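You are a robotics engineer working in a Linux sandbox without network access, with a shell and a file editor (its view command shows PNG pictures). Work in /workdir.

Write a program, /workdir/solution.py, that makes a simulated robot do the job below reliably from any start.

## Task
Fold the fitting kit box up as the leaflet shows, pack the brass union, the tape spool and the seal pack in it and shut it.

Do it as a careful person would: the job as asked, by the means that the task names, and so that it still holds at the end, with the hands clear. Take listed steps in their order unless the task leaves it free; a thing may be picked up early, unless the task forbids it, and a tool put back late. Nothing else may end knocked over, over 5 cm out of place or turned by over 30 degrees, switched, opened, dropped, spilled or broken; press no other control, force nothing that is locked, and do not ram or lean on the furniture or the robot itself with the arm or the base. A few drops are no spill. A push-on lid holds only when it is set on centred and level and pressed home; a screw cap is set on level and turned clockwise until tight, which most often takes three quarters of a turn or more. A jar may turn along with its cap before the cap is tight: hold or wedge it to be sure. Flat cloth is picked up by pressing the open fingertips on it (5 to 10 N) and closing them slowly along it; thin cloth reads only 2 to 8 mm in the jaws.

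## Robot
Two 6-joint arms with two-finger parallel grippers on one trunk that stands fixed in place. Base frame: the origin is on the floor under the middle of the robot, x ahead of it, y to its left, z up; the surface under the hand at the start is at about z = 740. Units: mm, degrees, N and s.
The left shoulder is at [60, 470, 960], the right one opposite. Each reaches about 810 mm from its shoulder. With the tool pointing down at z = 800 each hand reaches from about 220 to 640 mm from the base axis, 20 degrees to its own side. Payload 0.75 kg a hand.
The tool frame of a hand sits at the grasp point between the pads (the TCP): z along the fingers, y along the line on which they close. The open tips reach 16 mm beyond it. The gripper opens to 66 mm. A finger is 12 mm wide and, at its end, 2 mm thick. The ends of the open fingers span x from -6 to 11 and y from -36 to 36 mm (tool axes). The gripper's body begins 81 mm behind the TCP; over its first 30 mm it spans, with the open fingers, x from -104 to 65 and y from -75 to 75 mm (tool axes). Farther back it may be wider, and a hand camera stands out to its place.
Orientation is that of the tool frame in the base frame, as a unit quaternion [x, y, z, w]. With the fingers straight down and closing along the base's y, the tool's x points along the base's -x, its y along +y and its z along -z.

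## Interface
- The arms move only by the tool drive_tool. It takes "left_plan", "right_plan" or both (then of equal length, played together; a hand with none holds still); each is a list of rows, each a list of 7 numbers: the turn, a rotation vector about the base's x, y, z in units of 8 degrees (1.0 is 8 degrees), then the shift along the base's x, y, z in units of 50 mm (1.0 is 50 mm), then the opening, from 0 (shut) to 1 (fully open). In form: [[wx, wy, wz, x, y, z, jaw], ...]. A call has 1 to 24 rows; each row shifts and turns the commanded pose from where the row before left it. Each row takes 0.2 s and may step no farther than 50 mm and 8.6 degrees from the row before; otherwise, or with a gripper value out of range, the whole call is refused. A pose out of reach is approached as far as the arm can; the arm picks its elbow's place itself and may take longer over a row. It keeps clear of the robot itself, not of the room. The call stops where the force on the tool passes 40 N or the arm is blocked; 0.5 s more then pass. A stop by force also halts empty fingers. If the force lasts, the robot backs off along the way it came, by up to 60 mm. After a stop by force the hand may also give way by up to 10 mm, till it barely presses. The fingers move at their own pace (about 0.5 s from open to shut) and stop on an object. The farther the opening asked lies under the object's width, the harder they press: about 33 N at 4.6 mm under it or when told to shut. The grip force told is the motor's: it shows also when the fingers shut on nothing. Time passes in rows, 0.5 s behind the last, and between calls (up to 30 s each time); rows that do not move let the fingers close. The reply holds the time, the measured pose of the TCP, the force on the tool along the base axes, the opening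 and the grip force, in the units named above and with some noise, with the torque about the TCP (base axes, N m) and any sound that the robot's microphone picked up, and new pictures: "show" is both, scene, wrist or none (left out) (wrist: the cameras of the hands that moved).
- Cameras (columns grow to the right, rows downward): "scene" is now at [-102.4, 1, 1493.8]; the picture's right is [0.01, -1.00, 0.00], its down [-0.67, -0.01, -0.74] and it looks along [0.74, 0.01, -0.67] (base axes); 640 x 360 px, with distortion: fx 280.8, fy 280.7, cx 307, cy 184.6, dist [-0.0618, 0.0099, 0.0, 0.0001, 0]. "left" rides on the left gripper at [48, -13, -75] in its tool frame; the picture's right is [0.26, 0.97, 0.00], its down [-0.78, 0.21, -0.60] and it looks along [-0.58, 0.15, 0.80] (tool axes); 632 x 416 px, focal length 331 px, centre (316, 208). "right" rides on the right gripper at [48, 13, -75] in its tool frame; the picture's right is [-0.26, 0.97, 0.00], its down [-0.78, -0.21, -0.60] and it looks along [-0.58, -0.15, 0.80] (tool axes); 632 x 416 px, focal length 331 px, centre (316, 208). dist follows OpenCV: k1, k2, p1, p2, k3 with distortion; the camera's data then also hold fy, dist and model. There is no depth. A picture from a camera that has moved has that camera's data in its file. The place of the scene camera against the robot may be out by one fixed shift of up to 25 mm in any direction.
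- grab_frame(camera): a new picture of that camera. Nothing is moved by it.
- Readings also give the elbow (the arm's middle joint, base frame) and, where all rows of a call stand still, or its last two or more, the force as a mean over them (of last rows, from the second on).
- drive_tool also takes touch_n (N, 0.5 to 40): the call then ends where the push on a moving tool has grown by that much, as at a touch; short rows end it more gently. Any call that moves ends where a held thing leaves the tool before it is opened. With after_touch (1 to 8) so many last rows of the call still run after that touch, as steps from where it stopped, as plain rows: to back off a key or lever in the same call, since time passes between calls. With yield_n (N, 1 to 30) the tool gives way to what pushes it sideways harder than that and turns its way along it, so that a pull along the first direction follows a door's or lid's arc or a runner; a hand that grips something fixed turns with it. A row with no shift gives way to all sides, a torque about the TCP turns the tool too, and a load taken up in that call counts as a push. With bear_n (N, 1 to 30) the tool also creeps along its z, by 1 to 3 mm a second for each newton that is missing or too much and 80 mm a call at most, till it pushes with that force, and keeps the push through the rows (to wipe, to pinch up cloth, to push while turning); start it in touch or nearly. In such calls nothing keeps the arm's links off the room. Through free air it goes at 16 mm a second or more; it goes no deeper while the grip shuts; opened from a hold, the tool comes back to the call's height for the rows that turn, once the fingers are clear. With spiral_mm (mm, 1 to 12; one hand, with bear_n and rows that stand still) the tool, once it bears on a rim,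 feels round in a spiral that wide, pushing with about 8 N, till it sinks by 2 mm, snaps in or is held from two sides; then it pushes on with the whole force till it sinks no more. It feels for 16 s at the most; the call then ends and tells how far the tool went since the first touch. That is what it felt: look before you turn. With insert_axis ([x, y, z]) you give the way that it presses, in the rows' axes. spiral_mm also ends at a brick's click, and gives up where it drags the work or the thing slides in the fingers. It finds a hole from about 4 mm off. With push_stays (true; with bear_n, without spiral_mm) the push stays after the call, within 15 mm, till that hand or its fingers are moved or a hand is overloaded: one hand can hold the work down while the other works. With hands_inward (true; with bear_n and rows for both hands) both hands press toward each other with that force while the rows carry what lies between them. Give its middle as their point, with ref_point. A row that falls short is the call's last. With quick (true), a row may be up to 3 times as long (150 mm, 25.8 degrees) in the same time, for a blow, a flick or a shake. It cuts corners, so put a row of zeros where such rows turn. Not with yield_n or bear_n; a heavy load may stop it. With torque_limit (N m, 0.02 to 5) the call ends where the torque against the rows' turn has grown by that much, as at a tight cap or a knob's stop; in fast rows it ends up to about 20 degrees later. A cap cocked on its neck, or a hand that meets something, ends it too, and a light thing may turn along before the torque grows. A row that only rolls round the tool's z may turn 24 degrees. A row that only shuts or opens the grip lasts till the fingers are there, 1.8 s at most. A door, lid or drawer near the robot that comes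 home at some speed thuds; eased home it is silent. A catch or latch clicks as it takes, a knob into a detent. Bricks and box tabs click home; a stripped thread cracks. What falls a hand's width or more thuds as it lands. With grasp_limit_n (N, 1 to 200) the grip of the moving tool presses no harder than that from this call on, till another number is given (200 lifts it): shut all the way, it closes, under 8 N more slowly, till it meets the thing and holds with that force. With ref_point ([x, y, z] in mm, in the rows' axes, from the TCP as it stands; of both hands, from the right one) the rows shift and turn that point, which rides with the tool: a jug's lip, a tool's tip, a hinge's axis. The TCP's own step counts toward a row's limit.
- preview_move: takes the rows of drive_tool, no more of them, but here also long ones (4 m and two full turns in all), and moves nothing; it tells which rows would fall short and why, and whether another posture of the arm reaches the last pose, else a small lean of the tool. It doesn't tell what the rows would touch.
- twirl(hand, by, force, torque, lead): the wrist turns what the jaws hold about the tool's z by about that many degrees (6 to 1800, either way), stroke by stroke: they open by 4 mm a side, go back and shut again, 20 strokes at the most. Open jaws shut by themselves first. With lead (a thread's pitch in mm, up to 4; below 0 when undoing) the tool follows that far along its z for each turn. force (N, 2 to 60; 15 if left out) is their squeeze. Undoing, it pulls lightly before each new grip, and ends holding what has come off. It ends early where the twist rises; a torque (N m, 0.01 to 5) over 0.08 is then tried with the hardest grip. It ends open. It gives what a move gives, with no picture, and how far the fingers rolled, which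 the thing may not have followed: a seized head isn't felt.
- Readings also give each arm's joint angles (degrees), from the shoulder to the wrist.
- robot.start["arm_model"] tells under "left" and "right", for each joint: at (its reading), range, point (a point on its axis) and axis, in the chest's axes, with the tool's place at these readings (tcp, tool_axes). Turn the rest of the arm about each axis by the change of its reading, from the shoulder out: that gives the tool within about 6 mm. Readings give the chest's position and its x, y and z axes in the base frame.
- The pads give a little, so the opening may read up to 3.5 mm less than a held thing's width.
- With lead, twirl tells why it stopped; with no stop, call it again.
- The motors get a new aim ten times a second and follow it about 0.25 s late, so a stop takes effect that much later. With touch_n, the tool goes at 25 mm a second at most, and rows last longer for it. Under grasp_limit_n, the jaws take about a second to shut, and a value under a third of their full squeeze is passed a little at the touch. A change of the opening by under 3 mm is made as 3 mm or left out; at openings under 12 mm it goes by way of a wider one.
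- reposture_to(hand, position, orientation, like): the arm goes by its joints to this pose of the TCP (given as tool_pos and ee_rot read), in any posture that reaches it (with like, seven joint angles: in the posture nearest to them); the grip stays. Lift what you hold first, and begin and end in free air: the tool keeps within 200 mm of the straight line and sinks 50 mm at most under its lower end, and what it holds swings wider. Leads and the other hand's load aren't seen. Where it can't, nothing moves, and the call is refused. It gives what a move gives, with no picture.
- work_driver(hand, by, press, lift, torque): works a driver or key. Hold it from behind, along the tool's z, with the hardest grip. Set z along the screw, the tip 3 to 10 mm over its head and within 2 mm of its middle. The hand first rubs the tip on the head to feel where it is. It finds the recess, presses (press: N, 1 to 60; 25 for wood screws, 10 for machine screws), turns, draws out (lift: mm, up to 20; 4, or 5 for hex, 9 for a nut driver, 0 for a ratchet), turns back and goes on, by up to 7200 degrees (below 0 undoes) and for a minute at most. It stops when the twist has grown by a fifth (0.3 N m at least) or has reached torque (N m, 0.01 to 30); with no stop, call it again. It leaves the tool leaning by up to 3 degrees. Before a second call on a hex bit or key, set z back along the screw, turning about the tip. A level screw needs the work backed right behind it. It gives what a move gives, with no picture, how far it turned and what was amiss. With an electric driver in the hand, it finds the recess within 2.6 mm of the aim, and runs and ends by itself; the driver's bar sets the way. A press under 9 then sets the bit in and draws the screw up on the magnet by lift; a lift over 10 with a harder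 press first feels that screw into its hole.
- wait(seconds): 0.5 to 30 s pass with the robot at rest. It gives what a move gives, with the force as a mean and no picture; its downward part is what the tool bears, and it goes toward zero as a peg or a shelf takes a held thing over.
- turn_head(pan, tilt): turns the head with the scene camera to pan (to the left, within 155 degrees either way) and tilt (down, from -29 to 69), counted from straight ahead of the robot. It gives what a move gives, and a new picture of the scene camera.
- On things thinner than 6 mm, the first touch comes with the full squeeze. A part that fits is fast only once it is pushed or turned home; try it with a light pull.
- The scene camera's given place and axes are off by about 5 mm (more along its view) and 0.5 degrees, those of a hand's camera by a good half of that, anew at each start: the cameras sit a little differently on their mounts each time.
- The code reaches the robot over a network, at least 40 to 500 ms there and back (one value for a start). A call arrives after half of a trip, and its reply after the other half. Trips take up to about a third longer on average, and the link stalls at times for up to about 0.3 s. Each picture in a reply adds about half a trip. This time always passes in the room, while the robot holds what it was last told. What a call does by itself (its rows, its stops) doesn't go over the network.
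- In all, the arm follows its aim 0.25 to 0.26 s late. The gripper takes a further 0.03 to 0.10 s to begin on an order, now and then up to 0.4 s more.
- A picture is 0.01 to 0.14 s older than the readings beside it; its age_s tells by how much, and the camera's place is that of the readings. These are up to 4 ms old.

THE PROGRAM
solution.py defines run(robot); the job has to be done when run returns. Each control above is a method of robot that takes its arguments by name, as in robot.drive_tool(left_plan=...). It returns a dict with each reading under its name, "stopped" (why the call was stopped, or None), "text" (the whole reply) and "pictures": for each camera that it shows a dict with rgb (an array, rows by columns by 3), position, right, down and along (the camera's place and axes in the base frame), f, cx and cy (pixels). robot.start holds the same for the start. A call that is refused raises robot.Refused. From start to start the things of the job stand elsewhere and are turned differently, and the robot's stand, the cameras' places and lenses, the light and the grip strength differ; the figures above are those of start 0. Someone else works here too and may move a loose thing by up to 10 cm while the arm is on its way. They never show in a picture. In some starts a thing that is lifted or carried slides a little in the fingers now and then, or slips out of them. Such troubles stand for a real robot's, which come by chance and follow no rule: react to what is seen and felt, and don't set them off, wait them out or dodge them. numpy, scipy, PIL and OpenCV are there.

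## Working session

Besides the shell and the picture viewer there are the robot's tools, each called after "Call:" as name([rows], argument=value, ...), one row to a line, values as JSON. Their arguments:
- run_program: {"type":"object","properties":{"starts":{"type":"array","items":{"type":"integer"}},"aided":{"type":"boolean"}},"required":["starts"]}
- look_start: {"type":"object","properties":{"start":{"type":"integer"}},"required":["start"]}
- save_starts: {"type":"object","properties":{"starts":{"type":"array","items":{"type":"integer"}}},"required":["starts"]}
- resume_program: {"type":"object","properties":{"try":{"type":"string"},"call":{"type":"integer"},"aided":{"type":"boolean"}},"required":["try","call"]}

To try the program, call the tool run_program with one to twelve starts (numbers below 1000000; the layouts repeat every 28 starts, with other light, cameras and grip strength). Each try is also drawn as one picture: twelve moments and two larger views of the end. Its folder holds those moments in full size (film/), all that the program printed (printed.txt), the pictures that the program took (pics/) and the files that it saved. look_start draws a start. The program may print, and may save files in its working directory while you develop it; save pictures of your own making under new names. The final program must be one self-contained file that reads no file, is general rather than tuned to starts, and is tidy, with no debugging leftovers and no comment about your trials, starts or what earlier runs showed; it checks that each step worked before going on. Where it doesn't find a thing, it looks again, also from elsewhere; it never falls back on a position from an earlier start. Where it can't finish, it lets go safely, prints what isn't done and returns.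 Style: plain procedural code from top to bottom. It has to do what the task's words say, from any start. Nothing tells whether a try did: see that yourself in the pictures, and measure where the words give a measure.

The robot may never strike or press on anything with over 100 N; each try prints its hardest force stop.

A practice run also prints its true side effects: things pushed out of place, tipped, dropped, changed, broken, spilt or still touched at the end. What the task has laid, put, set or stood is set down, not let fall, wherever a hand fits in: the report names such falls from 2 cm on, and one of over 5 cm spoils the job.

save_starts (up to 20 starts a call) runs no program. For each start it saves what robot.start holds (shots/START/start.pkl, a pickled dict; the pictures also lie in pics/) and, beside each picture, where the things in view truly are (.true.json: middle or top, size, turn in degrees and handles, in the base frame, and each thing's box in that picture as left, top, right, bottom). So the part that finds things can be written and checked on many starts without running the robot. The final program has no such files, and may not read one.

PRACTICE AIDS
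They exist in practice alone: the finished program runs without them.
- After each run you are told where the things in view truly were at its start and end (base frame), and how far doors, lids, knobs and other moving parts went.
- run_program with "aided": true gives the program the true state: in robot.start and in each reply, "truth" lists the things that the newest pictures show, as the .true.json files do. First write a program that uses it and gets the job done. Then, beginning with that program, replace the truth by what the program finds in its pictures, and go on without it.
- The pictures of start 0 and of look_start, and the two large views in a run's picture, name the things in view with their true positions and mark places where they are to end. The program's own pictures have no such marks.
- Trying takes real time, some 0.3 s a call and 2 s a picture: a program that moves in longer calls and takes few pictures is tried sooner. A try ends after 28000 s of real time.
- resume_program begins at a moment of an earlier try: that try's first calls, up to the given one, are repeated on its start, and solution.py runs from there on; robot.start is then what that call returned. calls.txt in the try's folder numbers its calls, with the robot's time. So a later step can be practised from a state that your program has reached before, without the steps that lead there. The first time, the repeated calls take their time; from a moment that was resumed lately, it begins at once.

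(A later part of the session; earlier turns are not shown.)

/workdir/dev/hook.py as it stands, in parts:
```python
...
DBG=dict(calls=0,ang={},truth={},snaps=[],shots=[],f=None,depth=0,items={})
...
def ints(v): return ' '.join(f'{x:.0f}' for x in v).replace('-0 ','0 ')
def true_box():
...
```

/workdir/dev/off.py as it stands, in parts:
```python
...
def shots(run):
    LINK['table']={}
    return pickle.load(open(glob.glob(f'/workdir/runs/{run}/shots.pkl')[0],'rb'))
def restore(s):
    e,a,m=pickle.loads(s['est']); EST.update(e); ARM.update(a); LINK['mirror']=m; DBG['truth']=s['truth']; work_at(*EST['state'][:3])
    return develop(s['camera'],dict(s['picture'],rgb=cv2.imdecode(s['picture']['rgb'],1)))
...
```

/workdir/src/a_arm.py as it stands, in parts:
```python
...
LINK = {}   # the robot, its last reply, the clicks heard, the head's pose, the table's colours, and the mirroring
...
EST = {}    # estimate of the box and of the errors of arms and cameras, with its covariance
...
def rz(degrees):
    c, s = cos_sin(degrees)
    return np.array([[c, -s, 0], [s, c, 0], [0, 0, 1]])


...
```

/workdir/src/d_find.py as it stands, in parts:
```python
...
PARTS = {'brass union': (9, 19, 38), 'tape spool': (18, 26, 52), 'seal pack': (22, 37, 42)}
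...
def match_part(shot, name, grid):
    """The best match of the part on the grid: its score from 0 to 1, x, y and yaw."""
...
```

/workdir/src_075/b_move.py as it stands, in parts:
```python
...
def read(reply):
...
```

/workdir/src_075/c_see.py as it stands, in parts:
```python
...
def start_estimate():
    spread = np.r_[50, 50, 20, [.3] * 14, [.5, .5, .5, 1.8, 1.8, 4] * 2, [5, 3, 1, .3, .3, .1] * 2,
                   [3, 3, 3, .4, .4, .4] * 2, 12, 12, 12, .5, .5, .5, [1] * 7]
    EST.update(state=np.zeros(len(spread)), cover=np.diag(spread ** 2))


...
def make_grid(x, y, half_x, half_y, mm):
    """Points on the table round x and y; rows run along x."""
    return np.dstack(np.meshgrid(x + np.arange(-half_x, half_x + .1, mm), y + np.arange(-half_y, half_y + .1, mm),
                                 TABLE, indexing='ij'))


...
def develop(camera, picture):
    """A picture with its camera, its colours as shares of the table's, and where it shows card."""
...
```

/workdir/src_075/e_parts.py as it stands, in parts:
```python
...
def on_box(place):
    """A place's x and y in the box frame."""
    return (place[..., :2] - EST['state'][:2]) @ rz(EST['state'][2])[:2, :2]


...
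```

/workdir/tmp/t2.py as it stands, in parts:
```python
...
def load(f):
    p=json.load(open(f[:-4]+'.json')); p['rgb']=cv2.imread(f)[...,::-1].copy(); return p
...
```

```bash
cd /workdir; cat dev/off.py; echo ------; cat tmp/r1.py; echo ------; cat tmp/r2.py; echo -----; cat tmp/r3.py; echo ----; cat dev/build.py; ls -la tmp/set.pkl
```

```text
"""offline helpers"""
import pickle,json,sys,time,glob
exec(''.join(open(f).read() for f in sorted(glob.glob('/workdir/src/*.py'))))
exec(open('/workdir/dev/hook.py').read().split('run0=')[0])
def shots(run):
    LINK['table']={}
    return pickle.load(open(glob.glob(f'/workdir/runs/{run}/shots.pkl')[0],'rb'))
def restore(s):
    e,a,m=pickle.loads(s['est']); EST.update(e); ARM.update(a); LINK['mirror']=m; DBG['truth']=s['truth']; work_at(*EST['state'][:3])
    return develop(s['camera'],dict(s['picture'],rgb=cv2.imdecode(s['picture']['rgb'],1)))
def overlay(shot,scale=1):
    im=(shot['rgb']*110).clip(0,255).astype('u1')[...,::-1].copy(); im[shot['clear']==0]//=2; im=cv2.resize(im,None,fx=scale,fy=scale)
    for u in card_edges(shot,EST['state'])[0](EST['state']): cv2.circle(im,tuple(np.int32(((u+.5)*scale-.5)*16)),16,(0,0,255),-1,shift=4)
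    return im
def montage(ims,n,name='tmp/a.png'):
    h=max(i.shape[0] for i in ims); w=max(i.shape[1] for i in ims); ims=[np.pad(i,((0,h-i.shape[0]),(0,w-i.shape[1]),(0,0))) for i in ims]
    ims+=[ims[0]*0]*(-len(ims)%n); cv2.imwrite(name,np.vstack([np.hstack(ims[i:i+n]) for i in range(0,len(ims),n)]))
------
exec(open('dev/off.py').read())
import os
DBG['f']=open('/dev/null','w')
out=[]
for d in sorted(glob.glob('runs/065_*')+glob.glob('runs/067_*')+glob.glob('runs/072_*')):
    run=d[5:]
    if run in('065_start17','067_start44'): continue
    S=shots(run); snaps=pickle.load(open(d+'/snaps.pkl','rb'))
    packs=[x[0] for x in snaps if x[1]=='pack']; shut=[x[0] for x in snaps if x[1]=='shut_lid']; side=[x[0] for x in snaps if x[1]=='fold_side']; aside=[x[0] for x in snaps if x[1]=='move_aside']
    if not packs: print(run,'no pack'); continue
    first={}
    for s in S: first.setdefault(s['camera'],s)
    sel=[]; seen=set()
    for s in S:
        if not (aside[0]<s['call']<=side[0] or packs[0]<s['call']<=(shut[0] if shut else 1e9)): continue
        e,a,m=pickle.loads(s['est']); EST.update(e); ARM.update(a); LINK['mirror']=m; work_at(0,0,0)
        T={n:np.array(s['truth'][n]['centre'])*[1,m[1,1],1] for n in PARTS if n in s['truth']}
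        if s['camera']=='scene':
            if min(abs(tip_at(h)[1]) for h in SIDE)<450: continue
            key=tuple((n,tuple(np.round(p/5))) for n,p in T.items())
            if key in seen: continue
            seen.add(key)
        else:
            if ARM[s['camera']]['width']<40: continue
        sel.append(dict(s,T=T,tip=tip_at(s['camera']) if s['camera'] in SIDE else None))
    out.append((run,first,sel)); print(run,sum(s['camera']=='scene' for s in sel),sum(s['camera']!='scene' for s in sel))
pickle.dump(out,open('tmp/set.pkl','wb'))
------
exec(open('dev/off.py').read())
DBG['f']=open('/dev/null','w')
cv2.setNumThreads(1)
variant=sys.argv[1]; names=[n for n in PARTS if n[0] in sys.argv[2]]; mode=sys.argv[3].split(',')
if variant!='now': exec(open(f'tmp/v_{variant}.py').read())
def maps_of(shot,name,grid):
    global cv2
    got=[]
    class C:
        def __getattr__(s,n): return getattr(CV,n)
        def minMaxLoc(s,a): got.append(a); return CV.minMaxLoc(a)
    CV=cv2; cv2=C()
    try: r=match_part(shot,name,grid)
    finally: cv2=CV
    got=got[1:] if name=='seal pack' else got
    m=np.max(got,0); p=np.log(max(r[0],1e-6))/np.log(max(m.max(),1e-9)) if 0<m.max()<1 else 1
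    return m.clip(0)**p
def dev(s,gain):
    e,a,m=pickle.loads(s['est']); EST.update(e); ARM.update(a); LINK['mirror']=m
    rgb=(cv2.imdecode(s['picture']['rgb'],1)*gain).clip(0,255).astype('u1')
    return develop(s['camera'],dict(s['picture'],rgb=rgb))
rows=[]
for k,(run,first,sel) in enumerate(pickle.load(open('tmp/set.pkl','rb'))):
    LINK['table']={}
    for s in first.values(): dev(s,1.)
    base=dict(LINK['table'])
    for md in mode:
        if (md!='asis' or 'seal pack' in names) and k%(6 if 'seal pack' in names else 2) and run<'072': continue
        gains={c:{'asis':1.,'bright':max(185/t.mean(),1),'warm':max(165/t.mean(),1)*np.array([1.1,1,.88])/(t/t.mean()),'cold':max(165/t.mean(),1)*np.array([.9,1,1.1])/(t/t.mean()),'dark':65/t.mean()}[md] for c,t in base.items()}
        LINK['table']={}
        for c,s in first.items(): dev(s,gains[c])
        for s in sel:
            shot=dev(s,gains[s['camera']]); scene=s['camera']=='scene'
            if scene: grid=BENCH[40:195,:] if "seal pack" in names else BENCH
            else:
                near=[p for p in s['T'].values() if np.linalg.norm(p[:2]-s['tip'][:2])<60]
                if not near or s['tip'][2]<28: continue
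                grid=make_grid(*near[0][:2],129,129,3 if "seal pack" in names else 1.5)
            for n in names:
                if n[0]=='s' and scene and s is not sel[0] and s is not [q for q in sel if q['camera']=='scene'][-1]: continue
                M=maps_of(shot,n,grid); t=s['T'].get(n); d=np.linalg.norm(grid[...,:2]-t[:2],axis=2) if t is not None else np.full(M.shape,999.)
                if t is None and scene: continue
                tr=np.nan; err=np.nan
                if t is not None and t[2]<765 and (scene or np.linalg.norm(t[:2]-s['tip'][:2])<60):
                    i=np.where(d<30,M,0).argmax(); tr=M.flat[i]; err=d.flat[i]
                far=np.where(d>(50 if n[0]=='s' else 35),M,0)
                if t is None or t[2]>765: far=far*0
                rows.append((md,'scene' if scene else 'hand',n,tr,far.max(),err,run,s['call'],grid.reshape(-1,3)[far.argmax()][:2].copy()))
for md in mode:
  for c in('scene','hand'):
    for n in names:
        R=[r for r in rows if r[:3]==(md,c,n)]; T=sorted([r for r in R if r[3]==r[3]],key=lambda r:r[3]); F=sorted(R,key=lambda r:-r[4])
        print(f"{md:6} {c:5} {n[:5]} n{len(T)} true",' '.join(f'{T[i][3]:.2f}' for i in (0,1,2,len(T)//10,len(T)//2)),'false',' '.join(f'{F[i][4]:.2f}' for i in (0,1,2,len(F)//10,len(F)//2)),f'margin {min(r[3]-r[4] for r in T):.2f} err {np.median([r[5] for r in T]):.1f} {max(r[5] for r in T):.0f}',T[0][6][9:],T[0][7],F[0][6][9:],F[0][7],ints(F[0][8]))

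for r in rows:
    if r[3]<r[4]+.15: print(r[:2],r[3:8])
-----
import sys; a=sys.argv[1:]; sys.argv=['',a[0],'t','asis']
exec(open('tmp/r2.py').read().split('rows=[]')[0])
ims=[]
D={r[9:]:(f,s) for r,f,s in pickle.load(open('tmp/set.pkl','rb'))}
for spec in a[1:]:
    run,call=spec.split(':'); first,sel=D[run]; LINK['table']={}
    for s in first.values(): dev(s,1.)
    s=[s for s in sel if s['call']==int(call)][-1]; shot=dev(s,1.); m=colour_maps(shot); print(s['camera'],LINK['table'][s['camera']],s['tip'],s['T'])
    ims+=[cv2.imdecode(s['picture']['rgb'],1)[...,::-1],(np.dstack([m['blue'],m['white'],m['brass']])*255).astype('u1')]
t=time.time(); match_part(shot,'seal pack',BENCH); print(time.time()-t)
montage(ims,2)
----
"""build.py [final | [main.py] [rundir call]]"""
import sys,glob,pickle,base64,os
os.chdir('/workdir'); a=sys.argv[1:]
s=''.join(open(f).read() for f in sorted(glob.glob('src/*.py')))
if a!=['final']:
    if a and a[0].endswith('.py'): s+='\n\n'+open(a.pop(0)).read()
    s+=open('dev/hook.py').read(); state=None
    if a:
        x=[x for x in pickle.load(open(glob.glob(f'runs/{a[0]}*/snaps.pkl')[0],'rb')) if x[0]==int(a[1])][-1]; print('resume at',x[:3]); state=base64.b64encode(pickle.dumps((x[0],x[3])))
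    s+=f'STATE={state}\n'
open('solution.py','w').write(s); compile(s,'solution.py','exec')
-rw-r--r-- 1 agent agent 308825299 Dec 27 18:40 tmp/set.pkl
```

```bash
cd /workdir; cat src/a_arm.py; cat runs/075_start3002/pics/377_right.json; python3 -c "
from PIL import Image; import numpy as np,glob
for n,lab,tab in (('375_right',(345,125),(540,40)),('377_right',(350,130),(560,50))):
    a=np.array(Image.open('runs/075_start3002/pics/%s.png'%n).convert('RGB')).astype(float)
    g=lambda p:a[p[1]-4:p[1]+5,p[0]-4:p[0]+5].mean((0,1))
    r=g(lab)/g(tab); print(n,g(lab).round(),g(tab).round(),r.round(2),((r[0]-r[2])/r.mean()).round(3))
print(sorted(glob.glob('runs/075_start3002/pics/0[01]*png')))
"
```

```text
"""Fold the fitting kit box, pack the three parts in it and shut it.

Lengths are in mm, angles in degrees, forces in N.  The box frame has its origin on the table
under the middle of the floor, y toward the lid and z up.  The left hand works at the front
wall and the right hand at the lid; if the blank lies the other way round, all readings and
commands are mirrored.
"""
import contextlib
import itertools
import re

import cv2
import numpy as np
from scipy.ndimage import map_coordinates
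from scipy.spatial.transform import Rotation

X, Y, Z = np.eye(3)
TABLE = 740.0
SIDE = {'left': 1, 'right': -1}
OTHER = {'left': 'right', 'right': 'left'}

LINK = {}   # the robot, its last reply, the clicks heard, the head's pose, the table's colours, and the mirroring
ARM = {}    # for each hand: readings, present aim and rows not yet sent
FRAME = {}  # the frame on the table in which moves are given
EST = {}    # estimate of the box and of the errors of arms and cameras, with its covariance


# ---------------------------------------------------------------- geometry of the arms

UPPER_ARM, ELBOW_KINK, FOREARM, HAND = np.hypot(300, 60), np.degrees(np.arctan2(60, 300)), 300.0, 199.7
JOINT_RANGE = np.array([[-173, 173], [-102, 68], [4, 176], [-173, 173], [-103, 124], [-173, 173]])
JOINT_FRICTION = np.array([.17, .68, .45, .12, .15, .28])  # lag behind the command, degrees
JOINT_SAG = np.array([0, .15, .16, .75, .3, 0])            # degrees for each N m of weight
JOINT_STIFFNESS = np.array([78, 220, 230, 52, 88, 20.0])   # N m for each radian


def cos_sin(degrees):
    return np.cos(np.radians(degrees)), np.sin(np.radians(degrees))


def rx(degrees):
    c, s = cos_sin(degrees)
    return np.array([[1, 0, 0], [0, c, -s], [0, s, c]])


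def ry(degrees):
    c, s = cos_sin(degrees)
    return np.array([[c, 0, s], [0, 1, 0], [-s, 0, c]])


def rz(degrees):
    c, s = cos_sin(degrees)
    return np.array([[c, -s, 0], [s, c, 0], [0, 0, 1]])


def turn_by(vector):
    return Rotation.from_rotvec(vector, degrees=True).as_matrix()


def turn_between(start, end):
    return Rotation.from_matrix(end @ start.T).as_rotvec(degrees=True)


def wrap(degrees):
    return (degrees + 180) % 360 - 180


def heading(vector):
    return np.degrees(np.arctan2(vector[1], vector[0]))


def tool(azimuth, tilt, roll):
    """Tool axes with the fingers tilted from straight down toward the azimuth."""
    return rz(azimuth) @ ry(-tilt) @ np.diag([-1.0, 1, -1]) @ rz(roll)


def shoulder(hand):
    return np.array([60, 470 * SIDE[hand], 960.0])


def chain(hand, q):
    """Place and axes of the tool, and a point on each joint's axis with its direction."""
    s = SIDE[hand]
    base = rz(-s * q[0])
    upper = base @ ry(q[1])
    fore = upper @ ry(q[2])
    rolled = fore @ rz(-s * q[3])
    axes = rolled @ ry(q[4]) @ rz(-s * q[5])
    elbow = shoulder(hand) + upper @ [60, 0, 300]
    wrist = elbow + fore[:, 2] * FOREARM
    points = np.array([shoulder(hand)] * 2 + [elbow] * 2 + [wrist] * 2)
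    directions = np.array([-s * Z, base[:, 1], base[:, 1], -s * fore[:, 2], rolled[:, 1], -s * axes[:, 2]])
    return wrist + axes[:, 2] * HAND, axes, points, directions


def tool_pose(hand, q):
    return chain(hand, q)[:2]


def joints_for(hand, place, axes, near=None):
    """Joint angles for a tool pose, or None where the arm is too short."""
    s = SIDE[hand]
    wrist = place - axes[:, 2] * HAND - shoulder(hand)
    span = np.linalg.norm(wrist)
    if not 20 < span < UPPER_ARM + FOREARM - .01:
        return None
    lift = np.degrees(np.arctan2(np.hypot(*wrist[:2]), wrist[2])
                      - np.arccos((UPPER_ARM ** 2 + span ** 2 - FOREARM ** 2) / (2 * UPPER_ARM * span))) - ELBOW_KINK
    bend = 180 + ELBOW_KINK - np.degrees(np.arccos((UPPER_ARM ** 2 + FOREARM ** 2 - span ** 2) / (2 * UPPER_ARM * FOREARM)))
    rest = (rz(heading(wrist)) @ ry(lift + bend)).T @ axes
    twist, roll = -s * heading(rest[:, 2]), -s * heading([-rest[2, 0], rest[2, 1]])
    pitch = np.degrees(np.arccos(np.clip(rest[2, 2], -1, 1)))
    plain = np.array([-s * heading(wrist), lift, bend, twist, pitch, roll])
    flipped = np.r_[plain[:3], wrap(twist + 180), -pitch, wrap(roll + 180)]
    return plain if near is None else min(plain, flipped, key=lambda q: abs(q - near).sum())


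def joint_torques(hand, q, point, force):
    """Torques in N m of a force at a point of the tool."""
    _, _, points, directions = chain(hand, q)
    return (np.cross(point - points, force) * directions).sum(1) / 1000


def unloaded(hand, q):
    """The joint command under which the arm's own weight leaves it at q."""
    _, axes, points, _ = chain(hand, q)
    weight = np.zeros(6)
    for kg, centre, joints in ((.8, .32 * points[1] + .68 * points[2], 2), (.75, .45 * points[2] + .55 * points[4], 3),
                               (.85, points[4] + axes @ [-8, 0, 85], 6)):
        weight[:joints] += joint_torques(hand, q, centre, -9.81 * kg * Z)[:joints]
    return q - JOINT_SAG * weight
{"position": [337.7, -76.1, 895.4], "right": [-0.9595, 0.2775, 0.048], "down": [0.2431, 0.7299, 0.6388], "along": [0.1422, 0.6246, -0.7679], "f": 331.4, "cx": 316.0, "cy": 208.0, "age_s": 0.106}375_right [176. 174. 160.] [101. 105. 104.] [1.74 1.65 1.53] 0.126
377_right [187. 186. 171.] [108. 112. 111.] [1.74 1.65 1.53] 0.123
['runs/075_start3002/pics/000_left.png', 'runs/075_start3002/pics/000_right.png', 'runs/075_start3002/pics/000_scene.png', 'runs/075_start3002/pics/002_scene.png', 'runs/075_start3002/pics/003_scene.png', 'runs/075_start3002/pics/005_scene.png', 'runs/075_start3002/pics/006_scene.png', 'runs/075_start3002/pics/009_right.png', 'runs/075_start3002/pics/011_right.png', 'runs/075_start3002/pics/015_right.png', 'runs/075_start3002/pics/019_right.png']
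```

```bash
cd /workdir; cat dev/hook.py; ls runs | grep -E '^07[0-4]' | tr '\n' ' '; ls runs/073_start2007; grep -n "pack" runs/073_start2007/log.txt | head -20
```

```text
# ================================================================ DEBUG HOOK
import pickle,base64,sys,time,traceback
np.set_printoptions(linewidth=220,suppress=True,precision=1)
SH={'inner wall':'inner','wall top':'top','front wall':'front','right front ear':('ear',1,-1),'left front ear':('ear',-1,-1),'right back ear':('ear',1,1),'left back ear':('ear',-1,1),'right side':('side',1),'left side':('side',-1),'right lid wing':('wing',1),'left lid wing':('wing',-1),'back wall':'back','lid':'lid','lid flap':'flap'}
DBG=dict(calls=0,ang={},truth={},snaps=[],shots=[],f=None,depth=0,items={})
def short(k): return k if isinstance(k,str) else k[0][0]+''.join('+' if v>0 else '-' for v in k[1:])
def log(*a):
    if DBG['f'] is None: DBG['f']=open('log.txt','w')
    print(' '.join(' '.join(map(str,a)).split()),file=DBG['f'],flush=True)
def ints(v): return ' '.join(f'{x:.0f}' for x in v).replace('-0 ','0 ')
def true_box():
    T=DBG['truth']
    if 'fitting kit box' not in T: return None
    A=[0j]; B=[complex(*T['fitting kit box']['centre'][:2])]
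    for n,p in {'front wall':-81.5j,'back wall':81.5j,'right side':81.5,'left side':-81.5}.items():
        if 'fitting kit box '+n in T: A.append(p); B.append(complex(*T['fitting kit box '+n]['pivot'][:2]))
    A=np.array(A);B=np.array(B); z=((B-B.mean())*np.conj(A-A.mean())).sum()+3000*np.exp(1j*np.radians(T['fitting kit box']['yaw'])); z/=abs(z); c=B.mean()-z*A.mean()
    x=np.array([c.real,c.imag,np.degrees(np.angle(z))%360])
    return x if LINK['mirror'][1,1]>0 else np.array([x[0],-x[1],(180-x[2])%360])
def news():
    s=''; T=DBG['truth']; b=true_box(); mir=LINK['mirror'][1,1]
    if b is not None:
        d=FRAME['axes'].T@(np.r_[b[:2],0]-FRAME['origin']); y=wrap(b[2]-heading(FRAME['axes'][:,0])); t=T['fitting kit box']
        if FRAME['origin'][0] and max(abs(d[0]),abs(d[1]),abs(y),t['tilt'],t['centre'][2]-741.5)>1.6: s+=f" box[{d[0]:.0f} {d[1]:.0f} {y:.0f}]"+(f"t{t['tilt']}" if t['tilt'] else '')
    for n,x in T.items():
        if 'now' in x:
            k=SH[n[16:]]
            if mir<0 and not isinstance(k,str): k=(k[0],-k[1],*k[2:])
            if abs(x['now']-DBG['ang'].get(k,0))>.9: s+=f" {short(k)}={x['now']:.0f}"; DBG['ang'][k]=x['now']
        if n in PARTS:
            p=np.r_[x['centre'],x['tilt']]*[1,mir,1,1]
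            if abs(p-DBG['items'].get(n,0)).max()>2.5: s+=f" {n[:5]}[{ints(p)}]"; DBG['items'][n]=p
    return s
class Spy:
    def __init__(s,robot): s.r=robot; s.start=robot.start; s.Refused=robot.Refused; s.see(robot.start)
    def see(s,r):
        if 'truth' in r: DBG['truth']={x['name']:x for x in r['truth']}
    def __getattr__(s,n):
        def f(**k):
            r=getattr(s.r,n)(**k); DBG['calls']+=1; s.see(r)
            extra=[l for l in r['text'].split('\n') if l.startswith(('heard','sound'))]
            if extra: log('  SOUND',extra)
            if r.get('stopped'): log('  STOP',r['stopped'][11:].replace('the force on the tool passed its limit at','force')[:44])
            return r
        return f
def caller():
    f=sys._getframe(2); return f'{f.f_code.co_name}:{f.f_lineno}'
def wrap_all():
    G=globals(); go0,fit0,wait0,develop0=G['go'],G['fit'],G['wait'],G['develop']
    def go(*a,**k):
        hands=[h for h in SIDE if ARM[h]['rows']]; who=caller()
        try: return go0(*a,**k)
        finally:
            s=f"#{DBG['calls']} {LINK['reply']['time_s']:.0f}s {who}"
            for h in hands: s+=f" {h[0]}[{ints(tip_at(h))}] e[{ints(tip_at(h)-tip_at(h,'aim'))}] g{ARM[h]['width']:.0f}"
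            for h in SIDE:
                F=np.linalg.norm(LINK['reply'][real_name(h)+'_wrist_force'])
                if F>22: s+=f" F{h[0]}{F:.0f}"
            log(s+news())
    def wait(t):
        wait0(t); s=news()
        if s: log(f"#{DBG['calls']} waited"+s)
    def fit(shot,*a):
        r=fit0(shot,*a); b=true_box(); x=EST['state']
        if a: log(f"  fingers {r:.2f}")
        else: log(f"  #{DBG['calls']} fit {shot['camera']} {r:.2f} at {ints(x[:3])}"+('' if b is None else f" err {np.r_[x[:2]-b[:2],wrap(x[2]-b[2])]} "+' '.join(f"{short(k)}{x[i]:.0f}/{DBG['ang'].get(k,0):.0f}" for k,i in HINGE.items() if abs(x[i]-DBG['ang'].get(k,0))>3)))
        return r
    def develop(camera,picture):
        DBG['shots'].append(dict(call=DBG['calls'],camera=camera,est=pickle.dumps((EST,ARM,LINK['mirror'])),truth=DBG['truth'],picture=dict(picture,rgb=cv2.imencode('.png',picture['rgb'])[1])))
        return develop0(camera,picture)
    match0=G['match_part']
    def match_part(shot,name,grid):
        r=match0(shot,name,grid); t=DBG['truth'].get(name); log(f"  match {shot['camera']} {name} {r[0]:.2f} [{ints(r[1:])}]"+(f" err {ints(r[1:3]-np.array(t['centre'][:2])*[1,LINK['mirror'][1,1]])}" if t else '')); return r
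    G.update(match_part=match_part,go=go,fit=fit,wait=wait,develop=develop)
    def traced(n,f):
        def g(*a,**k):
            if DBG['depth']==0 and 'mirror' in LINK: DBG['snaps'].append((DBG['calls'],n,a,pickle.dumps(({q:G[q] for q in KEEP if q in G},{q:v for q,v in LINK.items() if q in ('mirror','clicks','head','table')},DBG['ang']))))
            log(f"== {n}{a} call {DBG['calls']}"); DBG['depth']+=1
            try: r=f(*a,**k); log('   ->',r); return r
            except Exception as e: log('EXC',n,repr(e)); raise
            finally: DBG['depth']-=1
        return g
    for n in TRACE:
        if n in G: G[n]=traced(n,G[n])
KEEP=('ARM','FRAME','EST','FOUND')
TRACE='get_ready move_aside drag_blank fold_side fold_ear fold_front raise_back fold_wing crease_wing fold_flap pack shut_lid'.split()
run0=globals().get('run')
def run(robot):
    wrap_all(); robot=Spy(robot)
    try:
        if STATE:
            DBG['calls'],blob=pickle.loads(base64.b64decode(STATE)); g,mirror,DBG['ang']=pickle.loads(blob)
            for q,v in g.items(): globals()[q].update(v)
            LINK.update(robot=robot,**{'table':{},**mirror}); read(robot.start)
        (globals().get('main') or run0)(robot)
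    except Exception: log(traceback.format_exc()); print(traceback.format_exc()[-400:])
    finally:
        log('END',DBG['calls'],'calls',{short(k):round(v) for k,v in DBG['ang'].items()},'joint errors',EST['state'][17:29])
        pickle.dump(DBG['snaps'],open('snaps.pkl','wb')); pickle.dump(DBG['shots'],open('shots.pkl','wb'))
072_start1007 072_start1008 072_start1018 072_start2001 072_start2008 072_start2015 072_start2031 072_start2036 072_start2037 072_start2048 072_start2052 072_start44 073_start2002 073_start2003 073_start2004 073_start2005 073_start2006 073_start2007 073_start2008 073_start2010 073_start2011 073_start2013 073_start2015 073_start2052 074_start2052 calls.txt
film
film.png
log.txt
pics
printed.txt
shots.pkl
snaps.pkl
solution.py
33:== move_aside('seal pack',) call 28
35:match scene seal pack 0.90 [442 -312 351] err 0 6
40:match right seal pack 0.87 [442 -314 354] err 0 4
43:match right seal pack 0.80 [442 -313 354] err 0 5
51:== move_aside('seal pack',) call 42
53:match scene seal pack 0.87 [496 -387 351] err -2 6
288:== pack('brass union', {}) call 250
293:match scene seal pack 0.88 [499 -387 351] err 1 6
302:#265 662s pack:1466 l[28 -29 82] e[-2 -1 -1] g36 box[-1 5 -0] brass[355 35 826 0]
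308:== pack('brass union', {'brass union': array([ 30, -28])}) call 270
312:== pack('tape spool', {'brass union': array([ 30, -28])}) call 272
317:match scene seal pack 0.88 [499 -387 351] err 1 6
326:#287 696s pack:1466 l[-31 -29 80] e[1 -1 1] g50 box[-1 5 0] tape [415 31 825 0]
332:== pack('tape spool', {'brass union': array([ 30, -28]), 'tape spool': array([-32, -28])}) call 292
336:== pack('seal pack', {'brass union': array([ 30, -28]), 'tape spool': array([-32, -28])}) call 294
339:match scene seal pack 0.88 [499 -387 351] err 1 6
344:match right seal pack 0.87 [498 -389 354] err 0 4
347:match right seal pack 0.77 [498 -389 354] err 0 4
352:#309 739s pack:1466 r[31 36 79] e[1 0 0] g40 box[1 5 1] seal [360 -35 826 0]
358:== pack('seal pack', {'brass union': array([ 30, -28]), 'tape spool': array([-32, -28]), 'seal pack': array([30, 36])}) call 314
```

```bash
cd /workdir; cat > tmp/s1.py <<'E'
exec(open('dev/off.py').read())
DBG['f']=open('/dev/null','w')
rows=[]
for d in sorted(glob.glob('runs/065_*')+glob.glob('runs/067_*')+glob.glob('runs/07[23]_*')):
    run=d[5:]
    snaps=pickle.load(open(d+'/snaps.pkl','rb'))
    packs=[x for x in snaps if x[1]=='pack']; shut=[x[0] for x in snaps if x[1]=='shut_lid']
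    if not shut: continue
    S=shots(run); first={}
    for s in S: first.setdefault(s['camera'],s)
    for s in first.values(): restore(s)
    s=[s for s in S if s['call']<=shut[0] and s['camera']=='scene'][-1]; shot=restore(s); b=true_box(); m=LINK['mirror'][1,1]
    slots=packs[-1][2][1]; txt=''
    for n in PARTS:
        if n not in s['truth']: continue
        t=np.array(s['truth'][n]['centre'][:2])*[1,m]; tb=(t-b[:2])@rz(b[2])[:2,:2]
        f=np.array(match_part(shot,n,make_grid(*t,60,60,3))[1:]); e=on_box(f)
        reach = np.full(2, PARTS[n][1]) if n != 'seal pack' else abs(rz(f[2] - EST['state'][2])[:2, :2]) @ [31, 21]
        rows.append((n,*slots[n],*(tb-slots[n]),*(e-tb),71-abs(e[0])-reach[0],e[1]-reach[1]+64,80-e[1]-reach[1]))
        txt+=f" {n[:4]} [{ints(slots[n])}] off [{ints(rows[-1][3:5])}] seen [{ints(rows[-1][5:7])}] m [{ints(rows[-1][7:])}]"
    print(run,len(packs),txt)
for n in PARTS:
    R=np.array([r[1:] for r in rows if r[0]==n]); print(n,'mean',R.mean(0)[2:],'sd',R.std(0)[2:],'min',R.min(0)[2:],'max',R.max(0)[2:])
E
timeout 550 python3 tmp/s1.py
```

```text
065_start1 9  bras [30 -28] off [-1 -3] seen [-1 0] m [24 14 92] tape [-32 -28] off [3 -3] seen [-1 -0] m [15 7 85] seal [30 36] off [2 -0] seen [2 0] m [15 68 12]
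065_start12 9  bras [30 -28] off [2 -1] seen [1 -1] m [19 14 92] tape [-32 -28] off [1 0] seen [-2 1] m [12 11 81] seal [30 36] off [1 1] seen [-1 -1] m [17 67 11]
065_start13 9  bras [30 -28] off [0 -4] seen [0 2] m [22 15 91] tape [-32 -28] off [1 -1] seen [-3 -1] m [11 8 84] seal [30 36] off [0 0] seen [0 -1] m [20 68 14]
065_start19 9  bras [30 -28] off [1 -3] seen [0 2] m [22 16 90] tape [-32 -28] off [4 -4] seen [-3 3] m [13 8 84] seal [30 36] off [0 -4] seen [-1 2] m [18 66 13]
065_start2 9  bras [30 -28] off [0 -3] seen [0 -1] m [21 14 92] tape [-32 -28] off [3 4] seen [-3 -1] m [13 13 79] seal [30 36] off [-2 -3] seen [0 -1] m [21 64 16]
065_start20 9  bras [30 -28] off [1 -3] seen [-1 -0] m [21 14 92] tape [-32 -28] off [1 -1] seen [-1 -1] m [14 7 85] seal [30 36] off [0 -1] seen [-1 -0] m [20 67 13]
065_start21 9  bras [30 -28] off [-1 -9] seen [0 1] m [23 10 96] tape [-32 -28] off [1 -2] seen [-3 0] m [11 8 84] seal [30 36] off [1 1] seen [-1 1] m [19 71 10]
065_start22 9  bras [30 -28] off [1 -1] seen [4 -2] m [17 14 92] tape [-32 -28] off [1 0] seen [1 1] m [15 11 81] seal [30 36] off [2 2] seen [0 2] m [15 71 7]
065_start24 9  bras [30 -28] off [-1 1] seen [-1 1] m [23 18 88] tape [-32 -28] off [2 -4] seen [0 0] m [14 6 86] seal [30 36] off [0 1] seen [-1 1] m [19 69 10]
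065_start26 10  bras [30 -28] off [-1 -0] seen [1 2] m [22 19 87] tape [-32 -28] off [1 1] seen [1 -2] m [15 10 82] seal [30 36] off [-2 -2] seen [0 -1] m [18 64 14]
065_start27 9  bras [30 -28] off [-1 -1] seen [0 -1] m [23 15 91] tape [-32 -28] off [2 -2] seen [-3 -1] m [12 7 85] seal [30 36] off [1 1] seen [0 -1] m [18 69 12]
067_start31 9  bras [30 -28] off [1 1] seen [-2 -0] m [23 18 88] tape [-32 -28] off [2 -0] seen [-2 -0] m [14 9 83] seal [30 36] off [-2 3] seen [1 3] m [18 72 6]
067_start33 9  bras [30 -28] off [2 -0] seen [1 -0] m [19 16 90] tape [-32 -28] off [3 -1] seen [-2 -2] m [14 7 85] seal [30 36] off [3 2] seen [0 -0] m [16 69 11]
067_start34 9  bras [30 36] off [1 -2] seen [0 1] m [21 80 26] tape [-32 36] off [3 -1] seen [0 1] m [16 73 19] seal [30 -28] off [0 0] seen [0 1] m [19 5 75]
067_start35 9  bras [30 -28] off [2 -0] seen [0 -1] m [20 16 90] tape [-32 -28] off [0 1] seen [0 -2] m [13 10 82] seal [-32 36] off [-2 -7] seen [-1 -2] m [13 60 20]
067_start36 9  bras [30 -28] off [-1 -2] seen [-1 -2] m [23 14 92] tape [-32 -28] off [1 -3] seen [-1 1] m [14 7 85] seal [30 36] off [-1 1] seen [-1 1] m [21 70 10]
067_start37 10  bras [30 -28] off [-1 5] seen [2 1] m [21 24 82] tape [-32 -28] off [0 -0] seen [-1 -2] m [13 8 84] seal [30 36] off [1 -1] seen [2 -2] m [17 67 15]
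067_start39 9  bras [30 36] off [3 2] seen [-2 -2] m [21 82 24] tape [-32 36] off [3 -1] seen [-2 -1] m [14 72 20] seal [30 -28] off [2 0] seen [-2 1] m [19 6 74]
067_start42 9  bras [30 -28] off [0 -1] seen [1 -1] m [21 16 90] tape [-32 -28] off [0 -1] seen [1 -2] m [15 7 85] seal [30 36] off [-2 3] seen [-3 -1] m [22 70 10]
067_start45 9  bras [30 -28] off [1 1] seen [0 -1] m [22 17 89] tape [-32 -28] off [0 -1] seen [0 -1] m [13 8 84] seal [30 36] off [0 0] seen [-3 2] m [22 71 9]
067_start47 9  bras [30 -28] off [1 -6] seen [-1 -1] m [21 10 96] tape [-32 -28] off [1 -0] seen [-1 -1] m [14 8 84] seal [30 36] off [2 1] seen [-1 -1] m [17 68 12]
067_start53 9  bras [30 -28] off [0 -3] seen [0 -2] m [22 12 94] tape [-32 -28] off [2 1] seen [-3 -2] m [12 8 84] seal [30 36] off [1 3] seen [0 1] m [18 72 8]
072_start1007 9  bras [30 -28] off [1 -0] seen [0 -2] m [21 15 91] tape [-32 -28] off [2 1] seen [0 1] m [15 12 80] seal [30 36] off [-1 -1] seen [-1 1] m [20 69 12]
072_start1008 9  bras [30 -28] off [-2 -5] seen [0 1] m [23 13 93] tape [-32 -28] off [0 -4] seen [0 1] m [14 6 86] seal [30 36] off [-1 -2] seen [0 1] m [18 65 12]
072_start1018 9  bras [30 -28] off [0 -1] seen [4 1] m [19 18 88] tape [-32 -28] off [2 2] seen [1 1] m [15 12 80] seal [30 36] off [-1 1] seen [0 1] m [20 70 10]
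072_start2001 9  bras [30 -28] off [-2 1] seen [3 0] m [21 18 88] tape [-32 -28] off [1 2] seen [3 0] m [17 12 80] seal [30 36] off [-1 2] seen [0 1] m [20 70 9]
072_start2008 9  bras [30 -28] off [0 -1] seen [0 2] m [22 18 88] tape [-32 -28] off [0 0] seen [0 1] m [13 11 81] seal [30 36] off [1 3] seen [0 2] m [18 73 7]
072_start2015 10  bras [30 -28] off [1 -0] seen [3 -0] m [18 17 89] tape [-32 -28] off [3 1] seen [0 2] m [16 13 79] seal [30 36] off [1 -1] seen [-1 -0] m [19 67 14]
072_start2031 10  bras [30 -28] off [0 1] seen [0 0] m [23 19 87] tape [-32 -28] off [2 -2] seen [0 -1] m [15 8 84] seal [30 36] off [0 1] seen [-2 0] m [19 69 9]
072_start2036 9  bras [30 -28] off [3 -3] seen [-2 -2] m [20 12 94] tape [-32 -28] off [2 1] seen [-2 -2] m [13 9 83] seal [30 36] off [1 3] seen [-1 -2] m [17 68 9]
072_start2037 9  bras [30 -28] off [3 1] seen [-1 1] m [20 19 87] tape [-32 -28] off [3 2] seen [-1 -0] m [15 11 81] seal [30 36] off [-1 2] seen [-2 1] m [22 70 10]
072_start2048 9  bras [30 -28] off [2 -3] seen [0 -2] m [20 12 94] tape [-32 -28] off [3 3] seen [-3 -2] m [13 11 81] seal [30 36] off [1 -2] seen [0 1] m [17 68 12]
072_start44 9  bras [30 -28] off [1 -2] seen [0 2] m [21 17 89] tape [-32 -28] off [1 -2] seen [0 -2] m [14 6 86] seal [30 36] off [1 -4] seen [3 2] m [16 66 15]
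073_start2002 9  bras [30 -28] off [-3 1] seen [0 1] m [25 19 87] tape [-32 -28] off [3 -1] seen [0 0] m [16 9 83] seal [30 36] off [1 -0] seen [-2 1] m [20 69 11]
073_start2003 9  bras [30 -28] off [1 -3] seen [-1 -1] m [22 13 93] tape [-32 -28] off [2 1] seen [-4 -2] m [11 9 83] seal [30 36] off [0 -2] seen [-2 2] m [21 68 13]
073_start2004 9  bras [30 -28] off [2 0] seen [3 -1] m [18 16 90] tape [-32 -28] off [2 -1] seen [0 1] m [15 9 83] seal [30 36] off [2 -1] seen [-2 -1] m [19 67 14]
073_start2005 9  bras [30 -28] off [1 -2] seen [0 0] m [20 16 90] tape [-32 -28] off [3 1] seen [-3 0] m [13 11 81] seal [30 36] off [1 2] seen [0 0] m [17 71 9]
073_start2006 9  bras [30 -28] off [0 -1] seen [1 2] m [21 18 88] tape [-32 -28] off [1 1] seen [1 -0] m [15 11 81] seal [30 36] off [-2 -1] seen [1 -1] m [17 65 13]
073_start2007 9  bras [30 -28] off [0 -8] seen [1 -1] m [21 8 98] tape [-32 -28] off [1 0] seen [1 -2] m [15 8 84] seal [30 36] off [0 -0] seen [1 -1] m [19 67 14]
073_start2008 9  bras [30 -28] off [1 -3] seen [0 1] m [21 14 92] tape [-32 -28] off [1 -4] seen [0 -0] m [13 6 86] seal [30 36] off [1 1] seen [-1 1] m [18 69 10]
073_start2010 10  bras [30 -28] off [0 3] seen [-1 -3] m [23 17 89] tape [-32 -28] off [2 1] seen [-1 -3] m [14 8 84] seal [30 36] off [2 3] seen [-1 -3] m [19 69 13]
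073_start2011 9  bras [30 -28] off [0 -3] seen [2 2] m [20 16 90] tape [-32 -28] off [1 -1] seen [-1 1] m [13 10 82] seal [30 36] off [2 -2] seen [1 2] m [15 68 12]
073_start2013 9  bras [30 -28] off [-1 -2] seen [0 -1] m [23 14 92] tape [-32 -28] off [0 1] seen [0 -3] m [14 8 84] seal [30 36] off [-1 -0] seen [-1 -1] m [20 66 14]
073_start2015 9  bras [30 -28] off [1 -2] seen [0 1] m [21 16 90] tape [-32 -28] off [1 -1] seen [0 -0] m [14 9 83] seal [30 36] off [0 -1] seen [-1 1] m [18 67 10]
073_start2052 9  bras [30 -28] off [0 3] seen [0 1] m [22 20 86] tape [-32 -28] off [2 -3] seen [0 1] m [14 8 84] seal [30 36] off [-1 0] seen [0 1] m [19 68 11]
brass union mean [ 0.4 -1.2  0.3 -0.1 21.3 18.5 87.5] sd [ 1.3  2.6  1.3  1.4  1.6 13.8 13.8] min [-2.8 -8.6 -1.9 -3.  17.3  7.9 24.2] max [ 3.5  5.5  3.8  2.4 25.1 81.8 98.1]
tape spool mean [ 1.6 -0.6 -0.8 -0.5 13.8 11.8 80.2] sd [ 0.9  1.8  1.5  1.3  1.4 13.2 13.2] min [-0.  -4.4 -4.1 -2.9 10.8  5.8 18.8] max [ 3.7  3.5  3.1  2.5 17.2 73.2 86.2]
seal pack mean [ 0.2  0.1 -0.5  0.3 18.4 65.4 14.3] sd [ 1.3  2.1  1.2  1.3  1.9 13.2 13.2] min [-2.3 -6.6 -3.3 -3.  13.2  5.3  5.6] max [ 2.7  3.5  2.6  2.7 22.4 72.9 74.8]
```

```bash
cd /workdir; cat > tmp/v_A.py <<'E'
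def colour_maps(shot):
    red, green, blue = np.moveaxis(shot['rgb'], 2, 0) / np.maximum(shot['light'], .45)
    yellow = green - blue - .55 * np.maximum(red - green, .3)  # tells brass from card in the shade
    maps = dict(brass=(yellow - .22) / .1, blue=(blue - red - .1) / .25,
                white=(shot['light'] - 1.06) / .2 * (abs(red - blue) < .25))
    return {colour: np.float32(image.clip(0, 1) * shot['clear']) for colour, image in maps.items()}
E
cat > tmp/v_B.py <<'E'
def colour_maps(shot):
    red, green, blue = np.moveaxis(shot['rgb'], 2, 0) / np.maximum(shot['light'], .45)
    yellow = green - blue - .55 * np.maximum(red - green, .3)  # tells brass from card in the shade
    maps = dict(brass=(yellow - .22) / .1, blue=(blue - red - .1) / .25,
                white=(np.minimum(shot['light'], shot['rgb'][..., 2]) - 1.06) / .2 * (abs(red - blue) < .25))
    return {colour: np.float32(image.clip(0, 1) * shot['clear']) for colour, image in maps.items()}
E
(for v in now A B; do timeout 1500 python3 tmp/r2.py $v s asis,bright,warm > tmp/o_${v}_s.txt 2>&1; done; echo done) &
(for v in now A B; do timeout 1500 python3 tmp/r2.py $v t asis,bright,warm > tmp/o_${v}_t.txt 2>&1; done; echo done) &
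wait; for f in tmp/o_{now,A,B}_{s,t}.txt; do echo $f; head -12 $f | cut -c1-190; done
```

```text
done
Still running in the background as job /tmp/bash_jobs.1000/9357ae0431b1 (pid 14929).
```

```bash
cat /tmp/bash_jobs.1000/9357ae0431b1/stdout
```

```text
done
done
tmp/o_now_s.txt
asis   scene seal  n32 true 0.71 0.75 0.76 0.76 0.86 false 0.43 0.42 0.41 0.41 0.36 margin 0.34 err 4.0 9 2015 327 1008 23 553 -228
asis   hand  seal  n67 true 0.67 0.71 0.77 0.78 0.84 false 0.65 0.62 0.62 0.38 0.29 margin 0.36 err 3.0 7 44 30 33 292 392 400
bright scene seal  n32 true 0.44 0.65 0.69 0.71 0.80 false 0.51 0.42 0.42 0.42 0.37 margin 0.11 err 3.8 11 2015 327 2001 315 409 0
bright hand  seal  n67 true 0.77 0.77 0.77 0.79 0.83 false 0.64 0.62 0.61 0.39 0.30 margin 0.42 err 3.0 7 2052 350 33 292 392 400
warm   scene seal  n32 true 0.70 0.73 0.76 0.77 0.85 false 0.48 0.44 0.44 0.43 0.38 margin 0.34 err 3.6 9 2015 327 2001 27 703 162
warm   hand  seal  n67 true 0.00 0.76 0.77 0.79 0.84 false 0.64 0.62 0.61 0.38 0.30 margin 0.00 err 3.0 182 2001 34 33 292 392 400
('warm', 'hand') (np.float64(0.0), np.float64(0.0), np.float64(182.43354954612926), '072_start2001', 34)
('bright', 'scene') (np.float64(0.44429646107345755), np.float64(0.33200572581470983), np.float64(2.0), '072_start2015', 327)
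tmp/o_now_t.txt
asis   scene tape  n202 true 0.64 0.64 0.65 0.69 0.74 false 0.40 0.40 0.38 0.36 0.34 margin 0.31 err 3.6 9 2052 372 47 23 463 -300
asis   hand  tape  n90 true 0.64 0.77 0.79 0.82 0.85 false 0.46 0.44 0.43 0.30 0.26 margin 0.37 err 3.4 10 2052 314 47 30 432 -318
bright scene tape  n135 true 0.63 0.63 0.63 0.67 0.75 false 0.38 0.36 0.35 0.34 0.33 margin 0.31 err 3.2 9 2052 343 35 297 394 9
bright hand  tape  n59 true 0.64 0.78 0.78 0.81 0.86 false 0.38 0.38 0.37 0.32 0.27 margin 0.37 err 3.4 8 2052 314 33 294 352 382
warm   scene tape  n135 true 0.65 0.65 0.65 0.71 0.77 false 0.37 0.36 0.36 0.36 0.34 margin 0.34 err 3.6 9 2052 372 37 42 655 -294
warm   hand  tape  n59 true 0.64 0.77 0.81 0.81 0.86 false 0.39 0.38 0.38 0.32 0.27 margin 0.37 err 3.4 8 2052 314 2031 335 472 -472
tmp/o_A_s.txt
asis   scene seal  n32 true 0.71 0.73 0.76 0.77 0.86 false 0.43 0.43 0.42 0.42 0.37 margin 0.33 err 3.8 9 2015 327 1008 23 553 -228
asis   hand  seal  n67 true 0.77 0.77 0.78 0.80 0.85 false 0.65 0.62 0.62 0.38 0.30 margin 0.45 err 3.0 7 2052 350 33 292 392 400
bright scene seal  n32 true 0.44 0.62 0.66 0.69 0.79 false 0.56 0.55 0.55 0.55 0.42 margin -0.09 err 4.1 11 2015 327 1018 323 400 3
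bright hand  seal  n67 true 0.77 0.77 0.78 0.80 0.84 false 0.64 0.62 0.61 0.39 0.30 margin 0.45 err 3.0 7 2052 350 33 292 392 400
warm   scene seal  n32 true 0.67 0.71 0.73 0.73 0.81 false 0.57 0.56 0.54 0.54 0.47 margin 0.17 err 4.1 9 2015 327 2001 315 403 3
warm   hand  seal  n67 true 0.00 0.77 0.77 0.80 0.84 false 0.64 0.62 0.61 0.38 0.30 margin 0.00 err 3.0 182 2001 34 33 292 392 400
('bright', 'scene') (np.float64(0.6220068797357102), np.float64(0.5078558652355408), np.float64(2.23606797749979), '067_start42', 314)
('warm', 'hand') (np.float64(0.0), np.float64(0.0), np.float64(182.43354954612926), '072_start2001', 34)
('bright', 'scene') (np.float64(0.4366770501735177), np.float64(0.5264870973537213), np.float64(2.0), '072_start2015', 327)
('bright', 'scene') (np.float64(0.6586609841661524), np.float64(0.5269759743414216), np.float64(5.656854249492381), '072_start2036', 306)
tmp/o_A_t.txt
asis   scene tape  n202 true 0.61 0.61 0.61 0.66 0.73 false 0.40 0.39 0.38 0.36 0.34 margin 0.29 err 3.6 10 2052 372 35 308 409 3
asis   hand  tape  n90 true 0.64 0.80 0.81 0.82 0.85 false 0.38 0.38 0.37 0.29 0.26 margin 0.37 err 3.4 10 2052 314 33 294 352 382
bright scene tape  n135 true 0.57 0.58 0.58 0.63 0.75 false 0.38 0.37 0.37 0.35 0.33 margin 0.26 err 3.2 9 2052 372 2031 349 394 15
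bright hand  tape  n59 true 0.64 0.78 0.81 0.81 0.86 false 0.38 0.38 0.37 0.30 0.27 margin 0.37 err 3.4 8 2052 314 33 294 352 382
warm   scene tape  n135 true 0.60 0.61 0.61 0.67 0.77 false 0.40 0.40 0.39 0.36 0.34 margin 0.29 err 3.6 9 2052 372 37 42 655 -294
warm   hand  tape  n59 true 0.64 0.80 0.81 0.81 0.86 false 0.38 0.38 0.37 0.31 0.27 margin 0.37 err 3.4 8 2052 314 33 294 352 382
tmp/o_B_s.txt
asis   scene seal  n32 true 0.72 0.76 0.77 0.78 0.86 false 0.43 0.43 0.42 0.41 0.37 margin 0.36 err 4.1 9 2015 327 1008 23 553 -228
asis   hand  seal  n67 true 0.75 0.76 0.76 0.76 0.84 false 0.65 0.62 0.62 0.36 0.29 margin 0.41 err 3.0 7 2052 350 33 292 392 400
bright scene seal  n32 true 0.46 0.65 0.70 0.73 0.81 false 0.48 0.45 0.44 0.43 0.38 margin 0.11 err 3.8 11 2015 327 1008 303 400 0
bright hand  seal  n67 true 0.75 0.75 0.75 0.76 0.83 false 0.64 0.62 0.61 0.36 0.29 margin 0.40 err 3.0 7 2052 350 33 292 392 400
warm   scene seal  n32 true 0.71 0.74 0.76 0.77 0.85 false 0.49 0.48 0.45 0.44 0.40 margin 0.30 err 3.8 9 2015 327 1008 303 400 0
warm   hand  seal  n67 true 0.00 0.75 0.76 0.76 0.84 false 0.64 0.62 0.61 0.37 0.30 margin 0.00 err 3.0 182 2001 34 33 292 392 400
('warm', 'hand') (np.float64(0.0), np.float64(0.0), np.float64(182.43354954612926), '072_start2001', 34)
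('bright', 'scene') (np.float64(0.45832384079683886), np.float64(0.3478954506006916), np.float64(2.0), '072_start2015', 327)
tmp/o_B_t.txt
asis   scene tape  n202 true 0.64 0.64 0.64 0.68 0.74 false 0.41 0.38 0.38 0.36 0.34 margin 0.30 err 3.6 10 2052 372 35 308 409 3
asis   hand  tape  n90 true 0.58 0.76 0.78 0.79 0.85 false 0.38 0.37 0.37 0.30 0.26 margin 0.33 err 3.4 10 2052 314 33 294 352 382
bright scene tape  n135 true 0.63 0.63 0.63 0.69 0.75 false 0.37 0.36 0.35 0.34 0.33 margin 0.32 err 3.2 7 2052 372 35 297 358 -447
bright hand  tape  n59 true 0.58 0.76 0.78 0.79 0.86 false 0.38 0.37 0.37 0.31 0.27 margin 0.33 err 3.4 8 2052 314 33 294 352 382
warm   scene tape  n135 true 0.66 0.66 0.66 0.71 0.77 false 0.37 0.36 0.36 0.36 0.34 margin 0.34 err 3.2 9 2052 372 35 297 358 -447
warm   hand  tape  n59 true 0.58 0.77 0.78 0.79 0.85 false 0.38 0.37 0.37 0.31 0.27 margin 0.33 err 3.4 8 2052 314 33 294 352 382
```

```bash
cd /workdir; cat > tmp/s2.py <<'E'
exec(open('dev/off.py').read())
from PIL import Image
def pic(n):
    j=json.load(open(f'runs/075_start3002/pics/{n}.json')); j={k:np.array(v) if isinstance(v,list) else v for k,v in j.items()}
    return dict(j,rgb=np.array(Image.open(f'runs/075_start3002/pics/{n}.png').convert('RGB')))
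LINK.update(mirror=np.eye(3),table={}); start_estimate(); EST['state'][:2]=385,0
develop('scene',pic('009_right'))
S=[develop('scene',pic(n+'_right')) for n in '338 340 351 353 364 375 377 388 390 401 403'.split()]
for v in ('now','B'):
    if v!='now': exec(open(f'tmp/v_{v}.py').read())
    print(v,[round(float(match_part(s,'seal pack',make_grid(356,-34,130,130,2))[0]),2) for s in S])
E
timeout 550 python3 tmp/s2.py
```

```text
now [0.83, 0.82, 0.83, 0.82, 0.82, 0.84, 0.82, 0.84, 0.81, 0.84, 0.82]
B [0.83, 0.81, 0.82, 0.81, 0.82, 0.83, 0.81, 0.83, 0.8, 0.83, 0.8]
```

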